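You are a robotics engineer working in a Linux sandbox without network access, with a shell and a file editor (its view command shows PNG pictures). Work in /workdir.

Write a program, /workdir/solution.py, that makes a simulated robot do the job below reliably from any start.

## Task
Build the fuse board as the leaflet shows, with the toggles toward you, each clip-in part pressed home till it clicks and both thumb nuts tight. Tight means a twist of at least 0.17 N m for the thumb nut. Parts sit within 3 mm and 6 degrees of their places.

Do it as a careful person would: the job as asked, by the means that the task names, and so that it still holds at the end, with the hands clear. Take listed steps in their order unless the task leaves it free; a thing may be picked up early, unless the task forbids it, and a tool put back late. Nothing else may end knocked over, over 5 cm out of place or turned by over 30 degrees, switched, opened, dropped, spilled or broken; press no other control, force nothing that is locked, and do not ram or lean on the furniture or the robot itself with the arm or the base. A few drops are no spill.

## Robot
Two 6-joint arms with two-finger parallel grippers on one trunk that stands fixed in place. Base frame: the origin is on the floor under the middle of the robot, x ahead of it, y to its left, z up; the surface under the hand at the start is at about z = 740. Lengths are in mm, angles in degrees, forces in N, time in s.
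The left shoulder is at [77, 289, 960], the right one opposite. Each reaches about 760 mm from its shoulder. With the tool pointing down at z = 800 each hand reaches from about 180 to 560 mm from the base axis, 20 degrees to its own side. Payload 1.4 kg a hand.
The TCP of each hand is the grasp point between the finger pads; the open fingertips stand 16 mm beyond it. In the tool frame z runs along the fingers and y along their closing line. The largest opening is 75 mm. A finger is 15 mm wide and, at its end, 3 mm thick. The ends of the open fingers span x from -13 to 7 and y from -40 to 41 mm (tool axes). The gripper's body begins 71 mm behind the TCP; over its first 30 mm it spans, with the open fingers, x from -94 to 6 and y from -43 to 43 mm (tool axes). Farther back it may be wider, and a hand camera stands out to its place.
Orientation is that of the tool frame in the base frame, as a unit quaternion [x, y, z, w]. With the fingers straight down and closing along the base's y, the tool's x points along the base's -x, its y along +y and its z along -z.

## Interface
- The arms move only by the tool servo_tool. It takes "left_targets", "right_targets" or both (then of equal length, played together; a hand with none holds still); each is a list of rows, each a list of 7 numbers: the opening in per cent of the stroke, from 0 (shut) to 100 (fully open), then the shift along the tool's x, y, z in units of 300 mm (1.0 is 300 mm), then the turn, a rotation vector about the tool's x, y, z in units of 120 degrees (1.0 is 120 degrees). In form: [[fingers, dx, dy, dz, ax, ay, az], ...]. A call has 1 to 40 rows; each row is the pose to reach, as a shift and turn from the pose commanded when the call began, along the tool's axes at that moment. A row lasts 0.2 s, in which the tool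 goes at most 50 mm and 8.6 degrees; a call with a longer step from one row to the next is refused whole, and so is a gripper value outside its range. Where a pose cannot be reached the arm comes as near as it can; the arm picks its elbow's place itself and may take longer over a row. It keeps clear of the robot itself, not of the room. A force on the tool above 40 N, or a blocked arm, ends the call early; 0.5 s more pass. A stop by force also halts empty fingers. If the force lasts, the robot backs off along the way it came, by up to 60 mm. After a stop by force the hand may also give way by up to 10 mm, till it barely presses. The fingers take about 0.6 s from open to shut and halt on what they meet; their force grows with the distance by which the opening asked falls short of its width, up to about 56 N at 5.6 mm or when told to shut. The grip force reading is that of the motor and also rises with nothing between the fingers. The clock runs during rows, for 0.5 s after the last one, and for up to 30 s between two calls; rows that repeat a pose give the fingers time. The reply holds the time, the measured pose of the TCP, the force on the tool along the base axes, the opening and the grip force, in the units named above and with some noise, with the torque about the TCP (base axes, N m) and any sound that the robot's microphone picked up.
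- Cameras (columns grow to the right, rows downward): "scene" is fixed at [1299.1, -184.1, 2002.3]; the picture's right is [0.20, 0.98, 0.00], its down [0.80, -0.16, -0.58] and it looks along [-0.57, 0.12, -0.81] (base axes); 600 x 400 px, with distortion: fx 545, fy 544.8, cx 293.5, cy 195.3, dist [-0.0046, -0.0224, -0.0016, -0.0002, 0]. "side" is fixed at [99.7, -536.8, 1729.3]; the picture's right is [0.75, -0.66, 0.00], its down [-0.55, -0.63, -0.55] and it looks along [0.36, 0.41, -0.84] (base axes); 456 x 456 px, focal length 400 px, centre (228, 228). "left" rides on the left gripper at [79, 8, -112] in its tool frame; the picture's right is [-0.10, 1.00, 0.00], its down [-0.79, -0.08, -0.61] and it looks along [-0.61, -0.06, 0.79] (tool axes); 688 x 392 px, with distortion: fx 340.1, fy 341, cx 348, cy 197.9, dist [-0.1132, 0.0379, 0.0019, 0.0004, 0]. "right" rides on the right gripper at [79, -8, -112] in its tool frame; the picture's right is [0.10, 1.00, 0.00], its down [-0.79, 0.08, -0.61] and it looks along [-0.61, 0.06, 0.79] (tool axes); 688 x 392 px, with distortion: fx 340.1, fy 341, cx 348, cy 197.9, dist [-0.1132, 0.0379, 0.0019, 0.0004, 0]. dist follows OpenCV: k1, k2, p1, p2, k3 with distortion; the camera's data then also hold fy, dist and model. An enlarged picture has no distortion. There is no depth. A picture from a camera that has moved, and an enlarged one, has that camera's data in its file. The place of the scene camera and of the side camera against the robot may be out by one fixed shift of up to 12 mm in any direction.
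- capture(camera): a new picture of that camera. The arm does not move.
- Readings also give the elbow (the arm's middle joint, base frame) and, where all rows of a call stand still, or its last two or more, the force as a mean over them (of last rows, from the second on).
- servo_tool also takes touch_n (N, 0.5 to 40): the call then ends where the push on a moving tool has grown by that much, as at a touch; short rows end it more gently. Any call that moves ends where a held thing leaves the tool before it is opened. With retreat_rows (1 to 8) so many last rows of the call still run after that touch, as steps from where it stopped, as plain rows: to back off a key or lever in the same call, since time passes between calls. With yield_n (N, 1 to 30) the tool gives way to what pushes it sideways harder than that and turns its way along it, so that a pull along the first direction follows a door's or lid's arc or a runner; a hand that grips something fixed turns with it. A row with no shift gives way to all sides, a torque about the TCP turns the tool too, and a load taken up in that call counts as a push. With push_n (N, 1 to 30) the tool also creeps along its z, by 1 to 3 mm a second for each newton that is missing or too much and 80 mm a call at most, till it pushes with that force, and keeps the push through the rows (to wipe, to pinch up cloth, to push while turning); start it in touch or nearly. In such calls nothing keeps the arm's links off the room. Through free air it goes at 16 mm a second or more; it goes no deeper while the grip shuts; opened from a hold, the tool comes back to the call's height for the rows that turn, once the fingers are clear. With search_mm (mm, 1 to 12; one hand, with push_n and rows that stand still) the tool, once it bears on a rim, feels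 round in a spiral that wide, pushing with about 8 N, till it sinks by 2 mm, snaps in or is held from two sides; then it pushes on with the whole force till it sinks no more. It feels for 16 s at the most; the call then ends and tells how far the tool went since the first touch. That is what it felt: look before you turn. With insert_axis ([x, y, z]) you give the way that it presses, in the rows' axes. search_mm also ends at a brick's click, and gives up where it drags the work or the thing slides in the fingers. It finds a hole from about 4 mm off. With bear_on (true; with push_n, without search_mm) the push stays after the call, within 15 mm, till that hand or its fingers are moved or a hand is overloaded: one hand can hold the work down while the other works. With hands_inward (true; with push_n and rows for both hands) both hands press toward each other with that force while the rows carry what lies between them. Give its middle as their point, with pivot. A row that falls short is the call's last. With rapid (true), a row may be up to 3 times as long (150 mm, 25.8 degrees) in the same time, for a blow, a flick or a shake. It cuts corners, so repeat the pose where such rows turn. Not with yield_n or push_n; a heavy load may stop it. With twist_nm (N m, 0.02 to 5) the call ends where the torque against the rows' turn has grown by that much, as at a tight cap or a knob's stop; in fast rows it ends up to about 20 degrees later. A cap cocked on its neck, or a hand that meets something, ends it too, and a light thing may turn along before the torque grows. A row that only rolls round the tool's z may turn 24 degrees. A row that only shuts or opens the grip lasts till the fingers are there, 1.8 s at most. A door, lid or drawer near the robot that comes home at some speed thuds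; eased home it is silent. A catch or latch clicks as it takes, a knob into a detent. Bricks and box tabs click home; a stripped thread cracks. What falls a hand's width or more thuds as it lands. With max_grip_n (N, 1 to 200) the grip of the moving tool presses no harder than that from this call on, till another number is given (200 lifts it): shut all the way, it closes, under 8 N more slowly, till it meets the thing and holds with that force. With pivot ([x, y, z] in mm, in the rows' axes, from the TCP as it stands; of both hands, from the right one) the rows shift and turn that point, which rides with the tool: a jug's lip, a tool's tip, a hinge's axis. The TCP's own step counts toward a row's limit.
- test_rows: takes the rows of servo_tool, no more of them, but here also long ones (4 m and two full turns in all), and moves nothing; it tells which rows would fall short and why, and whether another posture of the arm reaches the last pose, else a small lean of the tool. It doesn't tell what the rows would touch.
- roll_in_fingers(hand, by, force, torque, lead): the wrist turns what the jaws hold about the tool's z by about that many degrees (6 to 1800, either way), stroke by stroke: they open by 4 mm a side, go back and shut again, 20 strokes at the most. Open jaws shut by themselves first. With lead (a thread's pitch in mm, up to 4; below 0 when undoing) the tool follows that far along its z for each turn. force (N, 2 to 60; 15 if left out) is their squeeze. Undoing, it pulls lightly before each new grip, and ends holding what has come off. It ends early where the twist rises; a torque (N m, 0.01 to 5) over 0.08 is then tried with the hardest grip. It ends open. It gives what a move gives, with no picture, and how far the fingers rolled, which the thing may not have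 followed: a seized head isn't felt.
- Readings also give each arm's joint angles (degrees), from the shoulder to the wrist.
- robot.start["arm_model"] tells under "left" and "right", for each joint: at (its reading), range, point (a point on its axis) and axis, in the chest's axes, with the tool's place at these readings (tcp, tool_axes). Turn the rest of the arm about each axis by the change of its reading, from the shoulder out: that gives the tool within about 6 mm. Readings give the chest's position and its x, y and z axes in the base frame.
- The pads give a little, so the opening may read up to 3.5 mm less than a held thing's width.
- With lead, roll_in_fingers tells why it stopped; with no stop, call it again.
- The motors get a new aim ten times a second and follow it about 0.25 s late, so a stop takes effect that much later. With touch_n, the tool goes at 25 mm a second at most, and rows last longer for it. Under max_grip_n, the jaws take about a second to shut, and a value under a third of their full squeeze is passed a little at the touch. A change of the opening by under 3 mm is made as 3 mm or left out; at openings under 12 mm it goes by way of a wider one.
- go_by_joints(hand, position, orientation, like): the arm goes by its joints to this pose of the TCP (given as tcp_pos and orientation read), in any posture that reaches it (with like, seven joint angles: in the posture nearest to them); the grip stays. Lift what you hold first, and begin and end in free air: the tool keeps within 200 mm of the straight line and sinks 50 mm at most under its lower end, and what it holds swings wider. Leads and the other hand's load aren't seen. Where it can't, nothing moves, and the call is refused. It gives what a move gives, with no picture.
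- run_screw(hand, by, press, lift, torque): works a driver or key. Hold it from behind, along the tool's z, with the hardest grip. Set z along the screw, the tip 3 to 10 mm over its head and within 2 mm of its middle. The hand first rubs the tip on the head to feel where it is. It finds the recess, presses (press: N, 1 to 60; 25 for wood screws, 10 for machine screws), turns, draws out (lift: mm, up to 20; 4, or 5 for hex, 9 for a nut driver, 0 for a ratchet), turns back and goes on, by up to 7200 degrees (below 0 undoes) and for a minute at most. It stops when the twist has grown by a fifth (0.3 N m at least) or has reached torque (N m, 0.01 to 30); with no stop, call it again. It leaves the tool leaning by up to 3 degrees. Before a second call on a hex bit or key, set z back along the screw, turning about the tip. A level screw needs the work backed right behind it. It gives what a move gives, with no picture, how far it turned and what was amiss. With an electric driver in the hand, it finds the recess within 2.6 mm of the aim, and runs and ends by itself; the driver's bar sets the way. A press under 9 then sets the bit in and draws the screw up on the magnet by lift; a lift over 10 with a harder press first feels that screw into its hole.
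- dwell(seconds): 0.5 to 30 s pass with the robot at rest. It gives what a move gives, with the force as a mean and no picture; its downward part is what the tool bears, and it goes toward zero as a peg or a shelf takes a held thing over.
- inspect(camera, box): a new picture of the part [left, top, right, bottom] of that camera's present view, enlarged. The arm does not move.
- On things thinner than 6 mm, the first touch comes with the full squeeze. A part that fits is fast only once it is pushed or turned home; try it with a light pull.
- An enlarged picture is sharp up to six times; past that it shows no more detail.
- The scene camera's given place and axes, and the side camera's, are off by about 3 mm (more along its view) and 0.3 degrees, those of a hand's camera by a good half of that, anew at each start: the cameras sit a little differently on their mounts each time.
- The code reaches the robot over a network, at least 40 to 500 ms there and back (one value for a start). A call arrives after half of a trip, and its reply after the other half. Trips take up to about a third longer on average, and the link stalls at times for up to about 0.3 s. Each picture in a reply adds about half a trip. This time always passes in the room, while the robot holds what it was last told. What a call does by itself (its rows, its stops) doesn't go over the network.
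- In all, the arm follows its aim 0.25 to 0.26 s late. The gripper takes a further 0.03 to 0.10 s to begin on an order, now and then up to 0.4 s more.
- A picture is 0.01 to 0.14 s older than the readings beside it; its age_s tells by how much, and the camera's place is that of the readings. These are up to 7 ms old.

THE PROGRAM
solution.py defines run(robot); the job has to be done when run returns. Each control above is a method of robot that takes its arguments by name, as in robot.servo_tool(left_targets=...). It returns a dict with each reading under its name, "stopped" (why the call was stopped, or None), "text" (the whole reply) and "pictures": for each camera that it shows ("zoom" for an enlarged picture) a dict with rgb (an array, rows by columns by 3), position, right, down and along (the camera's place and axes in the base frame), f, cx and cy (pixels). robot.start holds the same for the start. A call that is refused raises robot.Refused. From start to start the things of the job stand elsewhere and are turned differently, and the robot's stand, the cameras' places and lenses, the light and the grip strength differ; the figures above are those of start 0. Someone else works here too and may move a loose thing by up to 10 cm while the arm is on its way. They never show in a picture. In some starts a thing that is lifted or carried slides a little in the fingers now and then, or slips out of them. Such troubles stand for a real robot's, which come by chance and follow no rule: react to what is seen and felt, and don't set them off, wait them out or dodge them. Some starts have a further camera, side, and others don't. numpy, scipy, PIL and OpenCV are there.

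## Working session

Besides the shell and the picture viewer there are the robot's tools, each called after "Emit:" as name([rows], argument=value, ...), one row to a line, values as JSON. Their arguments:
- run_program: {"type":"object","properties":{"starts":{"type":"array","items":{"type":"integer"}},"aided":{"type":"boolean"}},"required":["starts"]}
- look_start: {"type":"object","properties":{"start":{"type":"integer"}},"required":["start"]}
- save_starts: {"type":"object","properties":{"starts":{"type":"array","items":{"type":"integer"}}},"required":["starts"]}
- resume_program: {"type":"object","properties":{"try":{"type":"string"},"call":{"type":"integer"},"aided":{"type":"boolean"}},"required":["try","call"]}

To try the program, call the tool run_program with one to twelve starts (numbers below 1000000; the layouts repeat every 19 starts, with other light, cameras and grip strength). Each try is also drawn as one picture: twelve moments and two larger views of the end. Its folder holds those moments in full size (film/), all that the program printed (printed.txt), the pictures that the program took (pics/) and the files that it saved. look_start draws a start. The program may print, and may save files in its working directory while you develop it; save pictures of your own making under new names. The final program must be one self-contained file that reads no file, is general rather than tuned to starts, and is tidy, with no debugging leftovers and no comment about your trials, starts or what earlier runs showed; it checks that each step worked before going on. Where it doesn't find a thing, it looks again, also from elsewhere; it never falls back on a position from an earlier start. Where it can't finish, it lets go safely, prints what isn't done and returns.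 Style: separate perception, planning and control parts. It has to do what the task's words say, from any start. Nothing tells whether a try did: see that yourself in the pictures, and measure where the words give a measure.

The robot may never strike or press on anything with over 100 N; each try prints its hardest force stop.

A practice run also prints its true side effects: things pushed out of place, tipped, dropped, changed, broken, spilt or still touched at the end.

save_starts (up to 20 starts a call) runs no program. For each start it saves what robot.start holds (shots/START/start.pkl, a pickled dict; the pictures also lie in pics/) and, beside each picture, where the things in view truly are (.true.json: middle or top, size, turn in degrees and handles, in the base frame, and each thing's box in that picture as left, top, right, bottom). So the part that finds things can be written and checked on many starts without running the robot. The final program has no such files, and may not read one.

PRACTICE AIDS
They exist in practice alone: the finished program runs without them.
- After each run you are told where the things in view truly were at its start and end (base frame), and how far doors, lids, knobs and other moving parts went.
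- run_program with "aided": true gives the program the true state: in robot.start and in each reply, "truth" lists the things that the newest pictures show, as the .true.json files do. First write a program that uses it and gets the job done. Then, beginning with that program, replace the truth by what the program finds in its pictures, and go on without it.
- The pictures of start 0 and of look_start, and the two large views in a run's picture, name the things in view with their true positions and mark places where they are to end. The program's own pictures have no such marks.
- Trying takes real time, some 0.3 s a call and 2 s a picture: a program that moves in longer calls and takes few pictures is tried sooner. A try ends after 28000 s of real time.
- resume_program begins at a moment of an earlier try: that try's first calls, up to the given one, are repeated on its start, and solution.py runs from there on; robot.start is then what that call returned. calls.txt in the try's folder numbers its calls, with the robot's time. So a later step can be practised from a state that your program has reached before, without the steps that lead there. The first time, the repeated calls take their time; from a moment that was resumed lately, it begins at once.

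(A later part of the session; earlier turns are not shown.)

Emit:
run_program(starts=[43,44,46,48,49,50], aided=true)

```text
start 43: the program ran to its end; ended at 873 s after 391 calls; force stops 0; side effects: none; picture: runs/056_start43/film.png
truly, at the start (base frame, mm): fuse board hood middle [652.0, 335.0, 772.0], turned -97.0 degrees; red toggle main switch middle [543.0, -540.0, 758.0], turned -48.0 degrees; blue toggle safety switch middle [589.0, -262.0, 758.0], turned -120.0 degrees; green toggle breaker middle [364.0, -321.0, 776.0], turned -58.0 degrees; orange toggle breaker middle [459.0, -235.0, 776.0], turned -81.0 degrees; black toggle breaker middle [487.0, -407.0, 776.0], turned -73.0 degrees; black toggle breaker middle [634.0, -366.0, 776.0], turned -71.0 degrees; purple toggle breaker middle [472.0, -322.0, 776.0], turned -79.0 degrees; yellow toggle breaker middle [601.0, -442.0, 776.0], turned -108.0 degrees; end stop middle [632.0, -1.0, 745.0], turned 153.0 degrees; end stop middle [637.0, -82.0, 745.0], turned 44.0 degrees; blue terminal bar middle [290.0, -112.0, 747.0], turned -49.0 degrees; green terminal bar middle [286.0, -208.0, 747.0], turned -26.0 degrees; cable grommet middle [266.0, 355.0, 752.0], turned -30.0 degrees; cable grommet middle [508.0, 186.0, 752.0], turned -79.0 degrees; cable grommet middle [351.0, 163.0, 752.0], turned -94.0 degrees
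truly, at the end (base frame, mm): fuse board hood middle [652.0, 335.0, 772.0], turned -97.0 degrees; red toggle main switch middle [531.0, 100.0, 782.0], turned 1.0 degrees; blue toggle safety switch middle [589.0, -262.0, 758.0], turned -120.0 degrees; green toggle breaker middle [364.0, -321.0, 776.0], turned -58.0 degrees; orange toggle breaker middle [270.0, -462.0, 749.0], turned 41.0 degrees; black toggle breaker middle [487.0, -407.0, 776.0], turned -73.0 degrees; black toggle breaker middle [634.0, -366.0, 776.0], turned -71.0 degrees; purple toggle breaker middle [514.0, -50.0, 799.0], turned -68.0 degrees; yellow toggle breaker middle [601.0, -442.0, 776.0], turned -108.0 degrees; end stop middle [632.0, -1.0, 745.0], turned 153.0 degrees; end stop middle [414.0, 229.0, 745.0], turned 37.0 degrees; blue terminal bar middle [419.0, 39.0, 769.0], turned -118.0 degrees; green terminal bar middle [290.0, -219.0, 747.0], turned -42.0 degrees; cable grommet middle [711.0, 154.0, 752.0], turned 85.0 degrees; cable grommet middle [508.0, 186.0, 752.0], turned -79.0 degrees; cable grommet middle [325.0, 324.0, 754.0], turned 101.0 degrees

start 44: the program ran to its end; ended at 824 s after 401 calls; force stops 0; side effects: none; picture: runs/056_start44/film.png
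truly, at the start (base frame, mm): fuse board hood middle [738.0, 322.0, 772.0], turned 174.0 degrees; red toggle main switch middle [587.0, -271.0, 758.0], turned -33.0 degrees; blue toggle safety switch middle [665.0, -117.0, 758.0], turned -14.0 degrees; green toggle breaker middle [439.0, -341.0, 776.0], turned -89.0 degrees; orange toggle breaker middle [450.0, -232.0, 776.0], turned -110.0 degrees; black toggle breaker middle [365.0, -411.0, 776.0], turned -73.0 degrees; black toggle breaker middle [473.0, -390.0, 776.0], turned -87.0 degrees; purple toggle breaker middle [475.0, -305.0, 776.0], turned -89.0 degrees; yellow toggle breaker middle [680.0, -440.0, 776.0], turned -79.0 degrees; end stop middle [619.0, -370.0, 745.0], turned -95.0 degrees; end stop middle [270.0, -80.0, 745.0], turned 100.0 degrees; blue terminal bar middle [282.0, -333.0, 747.0], turned -25.0 degrees; green terminal bar middle [519.0, -174.0, 747.0], turned -167.0 degrees; cable grommet middle [650.0, 57.0, 752.0], turned -19.0 degrees; cable grommet middle [658.0, 162.0, 752.0], turned 144.0 degrees; cable grommet middle [284.0, 235.0, 752.0], turned 142.0 degrees
truly, at the end (base frame, mm): fuse board hood middle [738.0, 322.0, 772.0], turned 174.0 degrees; red toggle main switch middle [586.0, -270.0, 758.0], turned -32.0 degrees; blue toggle safety switch middle [665.0, -117.0, 758.0], turned -14.0 degrees; green toggle breaker middle [439.0, -341.0, 776.0], turned -89.0 degrees; orange toggle breaker middle [208.0, -259.0, 749.0], turned 78.0 degrees; black toggle breaker middle [258.0, -34.0, 782.0], turned -89.0 degrees; black toggle breaker middle [473.0, -390.0, 776.0], turned -87.0 degrees; purple toggle breaker middle [475.0, -305.0, 776.0], turned -89.0 degrees;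 yellow toggle breaker middle [680.0, -440.0, 776.0], turned -79.0 degrees; end stop middle [305.0, -515.0, 745.0], turned 67.0 degrees; end stop middle [269.0, -82.0, 745.0], turned 99.0 degrees; blue terminal bar middle [426.0, 76.0, 769.0], turned -21.0 degrees; green terminal bar middle [580.0, -491.0, 747.0], turned 122.0 degrees; cable grommet middle [650.0, 57.0, 752.0], turned -19.0 degrees; cable grommet middle [415.0, 446.0, 752.0], turned -104.0 degrees; cable grommet middle [282.0, 235.0, 752.0], turned 143.0 degrees

start 46: the program ran to its end; ended at 677 s after 329 calls; force stops 0; side effects: none; picture: runs/056_start46/film.png
truly, at the start (base frame, mm): fuse board hood middle [652.0, 327.0, 772.0], turned -1.0 degrees; red toggle main switch middle [465.0, -506.0, 758.0], turned 31.0 degrees; blue toggle safety switch middle [665.0, -64.0, 758.0], turned -51.0 degrees; green toggle breaker middle [396.0, -361.0, 776.0], turned -75.0 degrees; orange toggle breaker middle [449.0, -265.0, 776.0], turned -91.0 degrees; black toggle breaker middle [409.0, -417.0, 776.0], turned -83.0 degrees; black toggle breaker middle [542.0, -411.0, 776.0], turned -89.0 degrees; purple toggle breaker middle [582.0, -184.0, 776.0], turned -71.0 degrees; yellow toggle breaker middle [637.0, -457.0, 776.0], turned -95.0 degrees; end stop middle [311.0, -130.0, 745.0], turned 28.0 degrees; end stop middle [658.0, 78.0, 745.0], turned -82.0 degrees; blue terminal bar middle [677.0, -180.0, 747.0], turned 64.0 degrees; green terminal bar middle [534.0, -293.0, 747.0], turned -92.0 degrees; cable grommet middle [275.0, 441.0, 752.0], turned 49.0 degrees; cable grommet middle [235.0, 382.0, 752.0], turned 122.0 degrees; cable grommet middle [374.0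, 366.0, 752.0], turned -137.0 degrees
truly, at the end (base frame, mm): fuse board hood middle [652.0, 327.0, 772.0], turned -1.0 degrees; red toggle main switch middle [458.0, -501.0, 758.0], turned 35.0 degrees; blue toggle safety switch middle [665.0, -64.0, 758.0], turned -51.0 degrees; green toggle breaker middle [396.0, -361.0, 776.0], turned -75.0 degrees; orange toggle breaker middle [687.0, -315.0, 749.0], turned 175.0 degrees; black toggle breaker middle [409.0, -417.0, 776.0], turned -83.0 degrees; black toggle breaker middle [476.0, -30.0, 801.0], turned -37.0 degrees; purple toggle breaker middle [582.0, -184.0, 776.0], turned -71.0 degrees; yellow toggle breaker middle [637.0, -457.0, 776.0], turned -95.0 degrees; end stop middle [309.0, -130.0, 745.0], turned 25.0 degrees; end stop middle [658.0, 78.0, 745.0], turned -82.0 degrees; blue terminal bar middle [677.0, -180.0, 747.0], turned 64.0 degrees; green terminal bar middle [415.0, -23.0, 769.0], turned -38.0 degrees; cable grommet middle [275.0, 441.0, 752.0], turned 49.0 degrees; cable grommet middle [364.0, 542.0, 752.0], turned 76.0 degrees; cable grommet middle [381.0, 367.0, 752.0], turned -137.0 degrees

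start 48: the program ran to its end; ended at 786 s after 389 calls; force stops 0; side effects: none; picture: runs/056_start48/film.png
truly, at the start (base frame, mm): fuse board hood middle [732.0, 245.0, 772.0], turned 132.0 degrees; red toggle main switch middle [671.0, -318.0, 758.0], turned -27.0 degrees; blue toggle safety switch middle [736.0, -559.0, 758.0], turned 67.0 degrees; green toggle breaker middle [371.0, -462.0, 776.0], turned -55.0 degrees; orange toggle breaker middle [358.0, -365.0, 776.0], turned -89.0 degrees; black toggle breaker middle [453.0, -527.0, 776.0], turned -86.0 degrees; black toggle breaker middle [502.0, -468.0, 776.0], turned -105.0 degrees; purple toggle breaker middle [455.0, -326.0, 776.0], turned -97.0 degrees; yellow toggle breaker middle [619.0, -548.0, 776.0], turned -78.0 degrees; end stop middle [635.0, -204.0, 745.0], turned 71.0 degrees; end stop middle [595.0, -436.0, 745.0], turned 76.0 degrees; blue terminal bar middle [305.0, -131.0, 747.0], turned -171.0 degrees; green terminal bar middle [310.0, -547.0, 747.0], turned 13.0 degrees; cable grommet middle [628.0, -32.0, 752.0], turned -1.0 degrees; cable grommet middle [249.0, -61.0, 752.0], turned -88.0 degrees; cable grommet middle [474.0, 179.0, 752.0], turned -150.0 degrees
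truly, at the end (base frame, mm): fuse board hood middle [732.0, 245.0, 772.0], turned 132.0 degrees; red toggle main switch middle [671.0, -318.0, 758.0], turned -27.0 degrees; blue toggle safety switch middle [736.0, -559.0, 758.0], turned 67.0 degrees; green toggle breaker middle [371.0, -462.0, 776.0], turned -55.0 degrees; orange toggle breaker middle [326.0, -327.0, 749.0], turned 132.0 degrees; black toggle breaker middle [453.0, -527.0, 776.0], turned -86.0 degrees; black toggle breaker middle [502.0, -468.0, 776.0], turned -105.0 degrees; purple toggle breaker middle [627.0, -117.0, 777.0], turned -95.0 degrees; yellow toggle breaker middle [619.0, -548.0, 776.0], turned -78.0 degrees; end stop middle [251.0, -249.0, 758.0], turned 103.0 degrees; end stop middle [479.0, 61.0, 754.0], turned 90.0 degrees; blue terminal bar middle [423.0, -41.0, 769.0], turned 168.0 degrees; green terminal bar middle [232.0, -588.0, 747.0], turned 174.0 degrees; cable grommet middle [628.0, -32.0, 752.0], turned -1.0 degrees; cable grommet middle [358.0, 396.0, 754.0], turned 171.0 degrees; cable grommet middle [443.0, 187.0, 752.0], turned -70.0 degrees

start 49: the program ran to its end; ended at 931 s after 410 calls; force stops 0; side effects: none; picture: runs/056_start49/film.png
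truly, at the start (base frame, mm): fuse board hood middle [619.0, 337.0, 772.0], turned -91.0 degrees; red toggle main switch middle [635.0, -339.0, 758.0], turned 139.0 degrees; blue toggle safety switch middle [338.0, -226.0, 758.0], turned 59.0 degrees; green toggle breaker middle [498.0, -398.0, 776.0], turned -86.0 degrees; orange toggle breaker middle [508.0, -258.0, 776.0], turned -105.0 degrees; black toggle breaker middle [486.0, -452.0, 776.0], turned -97.0 degrees; black toggle breaker middle [628.0, -452.0, 776.0], turned -98.0 degrees; purple toggle breaker middle [400.0, -335.0, 776.0], turned -96.0 degrees; yellow toggle breaker middle [689.0, -498.0, 776.0], turned -93.0 degrees; end stop middle [626.0, -233.0, 745.0], turned 93.0 degrees; end stop middle [656.0, -12.0, 745.0], turned 19.0 degrees; blue terminal bar middle [291.0, -418.0, 747.0], turned -150.0 degrees; green terminal bar middle [485.0, -533.0, 747.0], turned -156.0 degrees; cable grommet middle [238.0, 244.0, 752.0], turned 8.0 degrees; cable grommet middle [312.0, -11.0, 752.0], turned 144.0 degrees; cable grommet middle [308.0, 170.0, 752.0], turned 62.0 degrees
truly, at the end (base frame, mm): fuse board hood middle [619.0, 337.0, 772.0], turned -91.0 degrees; red toggle main switch middle [635.0, -339.0, 758.0], turned 139.0 degrees; blue toggle safety switch middle [534.0, 36.0, 785.0], turned -40.0 degrees; green toggle breaker middle [498.0, -398.0, 776.0], turned -86.0 degrees; orange toggle breaker middle [213.0, -271.0, 749.0], turned 71.0 degrees; black toggle breaker middle [486.0, -452.0, 776.0], turned -97.0 degrees; black toggle breaker middle [628.0, -452.0, 776.0], turned -98.0 degrees; purple toggle breaker middle [400.0, -335.0, 776.0], turned -96.0 degrees; yellow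 toggle breaker middle [190.0, -133.0, 749.0], turned 131.0 degrees; end stop middle [303.0, -523.0, 745.0], turned 131.0 degrees; end stop middle [656.0, -12.0, 745.0], turned 19.0 degrees; blue terminal bar middle [416.0, -25.0, 769.0], turned -133.0 degrees; green terminal bar middle [469.0, -547.0, 747.0], turned 46.0 degrees; cable grommet middle [238.0, 245.0, 752.0], turned 8.0 degrees; cable grommet middle [310.0, 432.0, 752.0], turned 36.0 degrees; cable grommet middle [308.0, 170.0, 752.0], turned 62.0 degrees

start 50: the program ran to its end; ended at 684 s after 329 calls; force stops 0; side effects: none; picture: runs/056_start50/film.png
truly, at the start (base frame, mm): fuse board hood middle [765.0, 291.0, 772.0], turned -65.0 degrees; red toggle main switch middle [554.0, -283.0, 776.0], turned -109.0 degrees; blue toggle safety switch middle [535.0, -632.0, 758.0], turned 86.0 degrees; green toggle breaker middle [469.0, -467.0, 776.0], turned -85.0 degrees; orange toggle breaker middle [409.0, -330.0, 776.0], turned -121.0 degrees; black toggle breaker middle [576.0, -407.0, 776.0], turned -125.0 degrees; black toggle breaker middle [591.0, -492.0, 776.0], turned -108.0 degrees; purple toggle breaker middle [466.0, -394.0, 776.0], turned -105.0 degrees; yellow toggle breaker middle [595.0, -559.0, 776.0], turned -89.0 degrees; end stop middle [645.0, -131.0, 745.0], turned 170.0 degrees; end stop middle [247.0, -154.0, 745.0], turned -111.0 degrees; blue terminal bar middle [340.0, -127.0, 747.0], turned -97.0 degrees; green terminal bar middle [332.0, -489.0, 747.0], turned 166.0 degrees; cable grommet middle [627.0, -23.0, 752.0], turned -83.0 degrees; cable grommet middle [453.0, 191.0, 752.0], turned -90.0 degrees; cable grommet middle [290.0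, 138.0, 752.0], turned 14.0 degrees
truly, at the end (base frame, mm): fuse board hood middle [765.0, 291.0, 772.0], turned -65.0 degrees; red toggle main switch middle [554.0, -283.0, 776.0], turned -109.0 degrees; blue toggle safety switch middle [657.0, 63.0, 782.0], turned -55.0 degrees; green toggle breaker middle [469.0, -467.0, 776.0], turned -85.0 degrees; orange toggle breaker middle [409.0, -542.0, 749.0], turned -71.0 degrees; black toggle breaker middle [684.0, -175.0, 749.0], turned -174.0 degrees; black toggle breaker middle [591.0, -492.0, 776.0], turned -108.0 degrees; purple toggle breaker middle [466.0, -394.0, 776.0], turned -105.0 degrees; yellow toggle breaker middle [595.0, -559.0, 776.0], turned -89.0 degrees; end stop middle [629.0, -125.0, 745.0], turned 139.0 degrees; end stop middle [445.0, -289.0, 745.0], turned -147.0 degrees; blue terminal bar middle [346.0, -81.0, 747.0], turned 84.0 degrees; green terminal bar middle [272.0, -668.0, 747.0], turned -10.0 degrees; cable grommet middle [627.0, -23.0, 752.0], turned -83.0 degrees; cable grommet middle [391.0, 123.0, 752.0], turned -93.0 degrees; cable grommet middle [290.0, 138.0, 752.0], turned 14.0 degrees
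```

```bash
cd /workdir; grep -h "^DROP\|^SKIP\|^FAILED\|Error" runs/056_*/dbg.txt | sed 's/array//; s/  */ /g; s/^DROP //' | sort -k2,3 | cut -c1-110
```

```text
SKIP 1 grommet the grommet is not where it was
SKIP 1 grommet the left arm fell short
SKIP 12 clear cover the left arm fell short
SKIP 2 end stop the right hand does not get to the part
SKIP 3 red main switch the red main switch does not sit in the fingers as it should
SKIP 5 thumb nut the thumb nut is not where it was
SKIP 6 grommet the grommet is not where it was
SKIP 6 grommet the left arm fell short
SKIP 6 grommet the left arm fell short
SKIP 7 thumb nut the thumb nut has slipped from the fingers
SKIP 7 thumb nut the thumb nut is not where it was
SKIP 9 orange breaker the right arm fell short
SKIP 9 orange breaker the right arm fell short
4 black breaker 1 [ 488. -148. 870.] ([684.0, -175.0, 749.0], 90, -174.0)
4 black breaker 1 [477. -42. 851.] ([476.0, -30.0, 801.0], 0, -37.0)
4 black breaker 1 [478. -47. 874.] ([258.0, -34.0, 782.0], 90, -89.0)
3 blue safety switch 1 [482. -39. 872.] ([657.0, 63.0, 782.0], 90, -55.0)
3 blue safety switch 1 [482. -6. 864.] ([534.0, 36.0, 785.0], 90, -40.0)
0 blue terminal bar 1 [401. -49. 811.] ([375.0, -53.0, 762.0], 78, 146.0)
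0 blue terminal bar 1 [401. 9. 808.] ([437.0, -39.0, 773.0], 7, -127.0)
0 blue terminal bar 1 [404. 38. 813.] ([426.0, 76.0, 769.0], 92, -21.0)
0 blue terminal bar 1 [410. -44. 822.] ([423.0, -41.0, 769.0], 90, 168.0)
0 blue terminal bar 1 [417. 57. 837.] ([419.0, 39.0, 769.0], 90, -118.0)
12 clear cover 0 [288. 234. 859.] None
12 clear cover 0 [419. 258. 819.] None
12 clear cover 0 [445. 276. 823.] None
12 clear cover 0 [456. 348. 865.] None
12 clear cover 0 [458. 318. 823.] None
2 end stop 1 [ 312. -129. 785.] ([309.0, -130.0, 745.0], 90, 25.0)
2 end stop 1 [ 477. -212. 809.] ([445.0, -289.0, 745.0], 90, -147.0)
2 end stop 1 [269. -81. 785.] ([269.0, -82.0, 745.0], 90, 99.0)
2 end stop 1 [487. 115. 815.] ([475.0, 167.0, 753.0], 100, 90.0)
2 end stop 1 [492. 10. 819.] ([479.0, 61.0, 754.0], 97, 90.0)
8 end stop 0 [ 291. -224. 846.] ([251.0, -249.0, 758.0], 180, 103.0)
8 end stop 0 [ 296. -511. 804.] ([303.0, -523.0, 745.0], 90, 131.0)
8 end stop 0 [ 327. -495. 843.] ([305.0, -515.0, 745.0], 90, 67.0)
0 green terminal bar 1 [401. -52. 820.] ([415.0, -23.0, 769.0], 91, -38.0)
11 green terminal bar 0 [ 238. -586. 812.] ([232.0, -588.0, 747.0], 90, 174.0)
11 green terminal bar 0 [ 250. -616. 828.] ([272.0, -668.0, 747.0], 90, -10.0)
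11 green terminal bar 0 [ 268. -232. 835.] ([290.0, -219.0, 747.0], 90, -42.0)
11 green terminal bar 0 [ 463. -543. 883.] ([469.0, -547.0, 747.0], 90, 46.0)
11 green terminal bar 0 [ 532. -508. 819.] ([580.0, -491.0, 747.0], 90, 122.0)
6 grommet 0 [317. 372. 872.] ([358.0, 396.0, 754.0], 92, 171.0)
6 grommet 0 [378. 516. 828.] ([364.0, 542.0, 752.0], 136, 76.0)
6 grommet 0 [451. 519. 853.] ([415.0, 446.0, 752.0], 0, -104.0)
1 grommet 1 [281. 234. 792.] ([282.0, 235.0, 752.0], 0, 143.0)
1 grommet 1 [379. 366. 795.] ([381.0, 367.0, 752.0], 0, -137.0)
1 grommet 1 [472. 179. 792.] ([443.0, 187.0, 752.0], 136, -70.0)
1 grommet 1 [554. 56. 816.] ([711.0, 154.0, 752.0], 0, 85.0)
9 orange breaker 0 [ 242. -582. 909.] ([409.0, -542.0, 749.0], 90, -71.0)
9 orange breaker 0 [ 280. -388. 913.] ([326.0, -327.0, 749.0], 90, 132.0)
9 orange breaker 0 [ 326. -475. 905.] ([270.0, -462.0, 749.0], 90, 41.0)
9 orange breaker 0 [ 584. -323. 869.] ([687.0, -315.0, 749.0], 90, 175.0)
4 purple breaker 1 [ 487. -164. 852.] ([627.0, -117.0, 777.0], 141, -95.0)
4 purple breaker 1 [479. -63. 855.] ([514.0, -50.0, 799.0], 7, -68.0)
3 red main switch 1 [ 463. -504. 794.] ([458.0, -501.0, 758.0], 90, 35.0)
3 red main switch 1 [514. 88. 824.] ([531.0, 100.0, 782.0], 105, 1.0)
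5 thumb nut 1 [407. 14. 868.] None
5 thumb nut 1 [414. 7. 858.] None
5 thumb nut 1 [415. 125. 877.] None
5 thumb nut 1 [416. 70. 872.] None
5 thumb nut 1 [417. 120. 859.] None
7 thumb nut 0 [273. -45. 855.] None
7 thumb nut 0 [274. 41. 876.] None
7 thumb nut 0 [275. 517. 816.] None
7 thumb nut 0 [311. 275. 872.] None
4 yellow breaker 1 [ 482. -111. 858.] ([190.0, -133.0, 749.0], 90, 131.0)
```

```bash
cd /workdir; wc -l src/*; cat dev/build.sh
```

```text
   210 src/10_geometry.py
   303 src/20_models.py
   229 src/30_vision.py
    92 src/40_calibration.py
   251 src/50_survey.py
   511 src/60_planning.py
   241 src/70_control.py
    44 src/75_eyes.py
   250 src/80_job.py
   272 src/90_hands.py
   180 src/95_run.py
  2583 total
#!/bin/bash
# build.sh [extra files]: solution.py = src/*.py + extras
cd /workdir; cat src/*.py "$@" > solution.py; python3 -m py_compile solution.py && wc -l solution.py
```

```bash
cd /workdir; cat src/95_run.py
```

```text
# ======================================================================================
# The job: what to do next, and what to do when something goes wrong
# ======================================================================================

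class Planner:
    """Chooses the next move for the scene as it is."""

    def __init__(self, scene):
        self.scene = scene

    def takings(self, part, obstacles):
        arms = self.scene.arms
        options = ([Options.held(arm) for arm in arms if arm.held is part]
                   or [Options.at(arm, part.kind, grips_of(part.kind), part.frame, obstacles) for arm in arms])
        return [option for option in options if len(option.frames)]

    def drag(self, part, obstacles):
        return cheapest(plan_drag(part.kind, part.frame, arm, obstacles) for arm in self.scene.arms)

    def turning(self, part):
        return cheapest(plan_turning(arm, part.frame, self.scene.obstacles(part)) for arm in self.scene.arms)

    def aside(self, part, keep_free=()):
        obstacles = self.scene.obstacles(part)
        return plan_aside(part.kind, self.takings(part, obstacles), self.scene.area, obstacles, keep_free)

    def unblock(self, part, way):
        """A move that clears away one of the fewest neighbours that keep some way from being used on a part."""
        scene = self.scene
        blockers = sorted((other for other in scene.loose() if other is not part), key=lambda other: -norm(other.middle - part.middle))
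        if not way(part, scene.obstacles(part, *blockers)):
            return None, None
        blockers = [other for other in blockers if norm(other.middle - part.middle) < 300 + part.kind.shape.radius]
        for other in list(blockers):
            if way(part, scene.obstacles(part, *(rest for rest in blockers if rest is not other))):
                blockers.remove(other)
        return next(((move, other) for other in blockers if (move := self.aside(other, [way_to(part)]))), (None, None))

    def free(self, part):
        """A move toward having a part in the open, and the part that it is for."""
        steps = (lambda: (self.aside(part), part), lambda: self.unblock(part, self.takings),
                 lambda: (self.drag(part, self.scene.obstacles(part)), part), lambda: self.unblock(part, self.drag))
        return next((plan for step in steps if (plan := step())[0]), (None, None))

    def toward_seat(self, kind, seat):
        """A move toward filling a seat, and the part that it is for."""
        scene, plans = self.scene, []
        parts = [scene.holder.held] if scene.holder else scene.loose(kind)
        for part in (part for part in parts if part.kind is kind and not (scene.holder and scene.holder.mishaps > 1)):
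            obstacles = scene.obstacles(part)
            plans.append((plan_move(kind, self.takings(part, obstacles), scene.arms, scene.board @ seat, scene.area, obstacles), part))
        return (min((plan for plan in plans if plan[0]), key=lambda plan: plan[0].cost, default=None)
                or next((plan for part in parts if (plan := self.free(part))[0]), (None, None)))

    def shut_in(self, part):
        """Whether a part lies behind the board, where no hand will get at it once the parts before it are in."""
        x, y, _ = apply(inverse(self.scene.board), part.middle)
        last = max(index for index, (kind, _) in enumerate(ASSEMBLY) if kind is part.kind)
        built = [(kind.hull, self.scene.board @ seat) for kind, seat in ASSEMBLY[:last]]
        return abs(x) < 200 and y > 100 and all(option.grips.costs.min() > 8
                                                 for option in self.takings(part, self.scene.obstacles(*self.scene.loose()) + built))


class Job:
    def __init__(self, scene):
        self.scene, self.planner, self.hands = scene, Planner(scene), Handler(scene)

    def carry_out(self, move, part):
        if move.action == 'drag':
            return self.hands.drag(part, move)
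        if move.action == 'screw down':
            return self.hands.screw_down(part, move)
        if not move.arm.held:
            self.hands.take(part, move)
        if move.action == 'set down':
            return self.hands.set_down(move.arm, move.goal)
        if move.action == 'hand over':
            return self.hands.hand_over(move.arm, move.goal, move.second_grip)
        fit = {HOOD: self.hands.lay_on, NUT: self.hands.start_nut}.get(part.kind, self.hands.clip_in)
        return fit(move.arm, inverse(self.scene.board) @ move.goal)

    def attempt(self, move, part):
        """Carry out a move; if it fails, remember where, so that the next plan differs."""
        if move is None:
            raise Trouble('no way to move it was found')
        try:
            self.carry_out(move, part)
        except Trouble:
            move.arm.failures.append((move.goal if move.arm.held else move.start) @ move.grip.tools)
            move.arm.mishaps += 1
            raise

    def recover(self, trouble):
        for arm in self.scene.arms:
            if not arm.aim_known:
                arm.anchor()
            if not arm.held:
                self.hands.withdraw(arm)
        if isinstance(trouble, Lost):
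            self.scene.search(trouble.part)

    def pursue(self, done, plan, patience):
        """Plan and move till a goal is reached, getting over so many troubles at most."""
        trouble = None
        for arm in self.scene.arms:
            arm.failures = []
        for _ in range(3 * patience):
            try:
                if trouble:
                    self.recover(trouble)
                trouble = None
                if done():
                    return
                self.attempt(*plan())
            except Trouble as new:
                trouble, patience = new, patience - 1
                if patience < 0:
                    break
        raise trouble or Trouble('it took too many moves')

    def fetch_early(self):
        """Bring out the parts that the rail's row would shut in."""
        scene = self.scene
        for part in scene.loose():
            try:
                self.pursue(lambda: not scene.holder and (part not in scene.parts or not self.planner.shut_in(part)),
                            lambda: self.planner.free(scene.holder.held if scene.holder else part), 4)
            except Trouble as trouble:
                self.recover(trouble)

    def occupant(self, seat):
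        return next((part for part in self.scene.parts if part.seated and norm((part.frame - self.scene.board @ seat)[:3, 3]) < 1), None)

    def filled(self, seat):
        part = self.occupant(seat)
        return part and part.fast

    def install(self, kind, seat):
        def plan():
            if nut := self.occupant(seat):
                return self.planner.turning(nut), nut
            if not self.scene.loose(kind) and not self.scene.holder:
                self.scene.take_stock()
            return self.planner.toward_seat(kind, seat)

        self.pursue(lambda: self.filled(seat), plan, 20)

    def work(self):
        self.pursue(lambda: self.scene.parts, self.scene.get_to_know, 2)
        self.fetch_early()
        for kind, seat in ASSEMBLY:
            self.install(kind, seat)

    def leave(self):
        """Put down whatever is held, and take both hands away from the work."""
        scene = self.scene
        with contextlib.suppress(Trouble):
            self.pursue(lambda: not scene.holder, lambda: (self.planner.aside(scene.holder.held), scene.holder.held), 4)
        for arm in scene.arms:
            for _ in range(3):
                with contextlib.suppress(Trouble):
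                    arm.anchor()
                    if arm.held:
                        self.hands.lower_and_let_go(arm)
                    self.hands.withdraw(arm)
                    scene.park(arm)
                    break


def run(robot):
    job = Job(Scene(robot))
    try:
        job.work()
    except (Trouble, robot.Refused) as trouble:
        print(f'Stopped: {trouble}.')
    job.leave()
    undone = [kind.name for kind, seat in ASSEMBLY if not job.filled(seat)]
    print('Not fitted: ' + ', '.join(undone) + '.' if undone else 'The fuse board is built.')
```

```bash
cd /workdir; cat src/80_job.py
```

```text
# ======================================================================================
# The scene: what is known about the things on the table, and how it is kept true
# ======================================================================================

# Bearing from the shoulder, distance from it, height, yaw and lean of a hand that looks over its half of the table.
LOOKOUTS = ((25, 250, 1040, 0, 8), (-5, 260, 1080, 0, 14), (-35, 280, 1080, 0, 14),
            (-10, 330, 960, 70, -10), (10, 330, 960, -70, -10), (-20, 400, 1030, 30, 14), (22, 400, 1010, 0, 16))
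GOOD_FIT, HELD_FIT = .38, .3
HOLD_SPREAD = np.array([1, .5, 1, 1.2, 2.5, 1.2])


@dataclass(eq=False)
class Part:
    kind: Kind
    frame: np.ndarray
    seated: bool = False
    fast: bool = True           # false of a nut that is on its stud but not yet tight

    @property
    def middle(self):
        return apply(self.frame, self.kind.shape.middle)

    @property
    def corners(self):
        return apply(self.frame, self.kind.hull.corners)


class Scene:
    def __init__(self, robot):
        self.calibration = Calibration(pose(rot_z(-90), (500, 0, TABLE)))
        self.arms = [Arm(robot, name, self.calibration) for name in SIDES]
        for arm, other in zip(self.arms, self.arms[::-1]):
            arm.keep_out = boxed(other.model.body(other.home, STROKE), 30)
        self.cameras = Cameras(robot, self.arms)
        self.leaflet = self.board @ shift(0, 170, 0)
        self.parts = []

    @property
    def board(self):
        return self.calibration.board

    @property
    def area(self):
        """The part of the bench round the board where things can lie."""
        return self.board[:2, 3:] + [[-300, 400], [-600, 600]]

    @property
    def holder(self):
        return next((arm for arm in self.arms if arm.held), None)

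    def other(self, arm):
        return self.arms[arm is self.arms[0]]

    def placed(self, without):
        for arm in self.arms:
            if arm.held:
                arm.held.frame = arm.tool @ inverse(arm.hold)
        return [part for part in self.parts if part not in without]

    def loose(self, kind=None):
        return [part for part in self.parts if not part.seated and kind in (None, part.kind)]

    def obstacles(self, *without):
        return ([(BOARD_HULL, self.board), (LEAFLET.hull, self.leaflet), (TRUNK, np.eye(4))]
                + [(part.kind.hull, part.frame) for part in self.placed(without)])

    def scenery(self, *without):
        return [(BOARD, self.board), (LEAFLET.shape, self.leaflet)] + [(part.kind.shape, part.frame) for part in self.placed(without)]

    def route(self, arm, posture, opening=None):
        load = arm.held and apply(inverse(arm.hold), arm.held.kind.skin)
        *links, hand = self.other(arm).body()
        obstacles = self.obstacles(arm.held) + boxed(links, 15) + [hand]
        arm.model.base = arm.model.usual_base
        arm.follow(plan_route(arm, arm.joints, posture, max(arm.width, opening or 0), obstacles, load), opening=opening)

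    def park(self, arm):
        if np.abs(arm.joints - arm.home).max() > 8:
            self.route(arm, arm.home)

    def travel(self, arm, posture, opening=None):
        """Go to a posture, once the other arm is out of the way if its hand is empty."""
        if not self.other(arm).held:
            self.park(self.other(arm))
        self.route(arm, posture, opening)

    def sight_board(self, arm, view, doubt):
        """Fit the board in a hand's picture and let that improve the calibration."""
        first = not self.calibration.sightings
        guesses = [shift(x, y, 0) @ self.board for x in (-40, 0, 40) for y in range(-160, 161, 40)] if first else [self.board]
        spread = doubt * np.array([9, 9, 9, 2.5, 2.5, 2.5])
        fit = max((fit_pose([view], BOARD, guess, spread, pivot=view.frame) for guess in guesses), key=lambda fit: fit.score * min(fit.points, 300))
        fit = fit_pose([view], BOARD, fit.frame, (3, 3, 3, 1, 1, 1), pivot=fit.frame, count=600)
        if fit.score < .4 or fit.points < 150:
            return False
        if first:
            self.calibration.restart(pose(self.board[:3, :3], (*fit.frame[:2, 3], TABLE)))
        self.calibration.add(arm.side, arm.motors, arm.slack, view.frame, fit)
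        self.leaflet = self.board @ shift(0, 170, 0)
        return True

    def calibrate(self):
        """Find the board, and learn from it where the arms and all the cameras truly are."""
        for arm in self.arms:
            arm.anchor()
        for arm in self.arms:
            eyes, seen = [], 0
            while seen < 6 and len(eyes) < 12:
                target = self.board[:3, 3] + 20 * Z
                self.travel(arm, plan_viewpoint(arm, target, max(220, 340 - 30 * seen), self.obstacles(), eyes))
                view = self.cameras.take(arm.name)
                eyes.append(view.frame[:3, 3])
                seen += self.sight_board(arm, view, max(.25, 1 / (1 + seen)))
            if seen < 3:
                raise Trouble(f'the {arm.name} camera does not find the board')
        stops, corners = self.lookouts(), apply(self.board, BOARD.corners)
        for name in list(self.cameras.fixed):
            self.travel(*stops[self.clearest(name, corners, stops)])
            view = self.cameras.take(name, corners)
            fit = fit_pose([view], BOARD, self.board, (8, 8, 8, .3, .3, .3), pivot=view.frame)
            if fit.score > GOOD_FIT:
                self.cameras.corrections[name] = self.board @ inverse(fit.frame)
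            else:
                self.cameras.fixed.remove(name)

    def lookouts(self):
        """Arms, each with a posture in which it looks over the table or rests."""
        stops = []
        for arm in self.arms:
            for bearing, distance, height, yaw, lean in LOOKOUTS:
                place = (60, 300 * arm.side, height) + rot_z(bearing * arm.side) @ X * distance
                posture = arm.model.solve(pose(pointing_down((bearing + yaw) * arm.side, lean), place))
                if arm.model.margins(posture).min() > 1:
                    stops.append((arm, posture))
        return stops

    def clearest(self, name, points, stops):
        """The index of the stop at which the arms hide the fewest of some points from a fixed camera."""
        wide = self.cameras.wide[name]
        bodies = [arm.model.body(posture, STROKE) + self.other(arm).model.body(self.other(arm).home, STROKE) for arm, posture in stops]
        return np.argmin([np.isfinite(wide.trace(body, wide.project(points))[0]).sum() for body in bodies])

    def overview(self):
        """Pictures of the whole table from both hands, and of each tile of it from the fixed cameras."""
        stops, views = self.lookouts(), []
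        tile = np.array(list(itertools.product(np.linspace(-170, 170, 7), np.linspace(-230, 230, 9), (0, 70))))
        tiles = [(name, self.board[:3, 3] + (x, y, 0) + tile) for name in self.cameras.fixed for x in (-115, 175) for y in (-400, 0, 400)]
        moments = [self.clearest(name, points, stops) for name, points in tiles]
        for index, (arm, posture) in enumerate(stops):
            self.travel(arm, posture)
            views.append(self.cameras.take(arm.name))
            views += [self.cameras.take(name, points, 6) for (name, points), moment in zip(tiles, moments) if moment == index]
        return views

    def look_round(self, spot):
        """Three pictures of a spot on the table from different sides."""
        arm, views = self.arms[int(spot[1] < 0)], []
        for _ in range(3):
            eyes = [view.frame[:3, 3] for view in views]
            self.travel(arm, plan_viewpoint(arm, np.r_[spot[:2], TABLE + 15], 270, self.obstacles(), eyes))
            views.append(self.cameras.take(arm.name))
        return views

    def take_stock(self):
        """Look over the whole table for the parts that are not yet fitted, and more closely wherever something is in doubt."""
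        views, seated = self.overview(), [part for part in self.parts if part.seated]
        known = [(BOARD_HULL, self.board), (TRUNK, np.eye(4))] + [(part.kind.hull, part.frame) for part in seated]
        self.cameras.rebalance(views, known)
        self.leaflet = find_leaflet(Survey(views, known).best_views(LEAFLET.shape, self.board @ shift(0, 225, 0), 5), self.board)
        wanted, looked_at = [kind for kind, _ in ASSEMBLY], []
        for part in seated:
            wanted.remove(part.kind)
        for last in (False, False, True):
            survey = Survey(views, known + [(LEAFLET.hull, self.leaflet)])
            found = survey.find_all(wanted, self.area)
            self.parts = seated + [Part(kind, frame) for kind, frame, _ in found]
            spots = [frame[:3, 3] for _, frame, score in found if score < SURE_MATCH] + survey.strange_spots(self.area)[:2 * (len(wanted) - len(found))]
            count = len(views)
            for spot in spots * (not last):
                if all(norm((spot - other)[:2]) > 110 for other in looked_at):
                    looked_at.append(spot)
                    views += self.look_round(spot)
            if len(views) == count:
                break

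    def search(self, part):
        """Find a part anew near its last place."""
        spot = np.r_[part.middle[:2], TABLE + 15]
        self.parts.remove(part)
        views = self.look_round(spot) + [self.cameras.take(name, cube_round(spot, 170), 6) for name in self.cameras.fixed]
        score, frame = Survey(views, self.obstacles()).find(part.kind, np.clip(spot[:2, None] + [-190, 190], *self.area.T[..., None]))
        if score < LEAST_MATCH:
            raise Trouble(f'the {part.kind.name} is not to be found')
        part.frame = frame
        self.parts.append(part)

    def match(self, view, part, frame, spread, pivot=None):
        """Fit a part to a picture; the score tells how well both edges and colour agree."""
        others = self.scenery(part)
        fit = fit_pose([view], part.kind.shape, frame, spread, others, pivot)
        fit.score *= min(1, fit.points / 40) * min(1, .4 + key_share(view, part.kind, fit.frame, others))
        return fit

    def relocate(self, part, view):
        """Bring a loose part's pose up to date from a close picture. Returns whether it is still about where it was."""
        kind, middle = part.kind, shift(part.middle)
        guesses = [part.frame]
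        if not kind.round:
            guesses += [middle @ pose(rot_z(180)) @ inverse(middle) @ part.frame, part.frame @ pose(rot_z(180))]
        guesses = [guess for index, guess in enumerate(guesses) if all(distance_between(kind, guess, other) > 1 for other in guesses[:index])]
        for doubt in (4, 12):
            spread = (doubt, doubt, 1.5, .4, .4, .01 if kind.round else 2 + doubt)
            fits = [self.match(view, part, guess, spread) for guess in guesses]
            guess, best = max(zip(guesses, fits), key=lambda pair: pair[1].score + .03 * (pair[1] is fits[0]))
            if best.score > GOOD_FIT:
                frame = weigh_fits(kind.shape, guess, middle, np.diag(np.square((20, 20, 1, .2, .2, 20))), [(view, best)], 110 / kind.shape.radius)
                stayed, part.frame = distance_between(kind, frame, part.frame) < 9, frame
                return stayed
        raise Lost(part, 'is not where it was')

    def refit_held(self, arm, views):
        """Measure how a part sits in the fingers. A picture only tells where it is across the line of sight."""
        part, pads = arm.held, arm.tool @ shift(0, 0, 8)
        frame = arm.tool @ inverse(arm.hold)
        slide = unit(pads[2, :3] * (1, 0, 1))
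        for doubt, needed in ((1, HELD_FIT), (3, GOOD_FIT)):
            spread = HOLD_SPREAD * (doubt, 1, doubt, 1, .25 if part.kind.round else doubt, 1)
            fits = [self.match(view, part, frame, spread * (2.5, 2, 2.5, 1, 1.5, 1), pads) for view in views]
            if max(fit.score for fit in fits[:None if part.kind.large else 1]) > needed:
                break
        else:
            raise Trouble(f'the {part.kind.name} does not sit in the fingers as it should')
        good = [(view, fit) for view, fit in zip(views, fits) if fit.score > HELD_FIT]
        part.frame = weigh_fits(part.kind.shape, frame, pads, doubt_matrix(spread, 1.5 * doubt * slide), good,
                                150 / part.kind.shape.radius if len(views) > 1 else 20)
        arm.hold = inverse(part.frame) @ arm.tool

    def register(self, arm):
        """Set an arm's model right for the place at hand by its picture of the board. Returns the picture."""
        view = self.cameras.take(arm.name)
        built = Shape(BOARD.solids + [solid.moved(inverse(self.board) @ part.frame) for part in self.parts
                                      if part.seated for solid in part.kind.shape.solids])
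        loose = [(part.kind.shape, part.frame) for part in self.placed(()) if not part.seated]
        fit = fit_pose([view], built, self.board, (1.2, 1.2, 1.2, .25, .25, .25), loose, view.frame, 1200)
        if fit.score > .3:
            arm.model.base = self.board @ inverse(fit.frame) @ arm.model.base
            arm.sighted(view, False)
        return view
```

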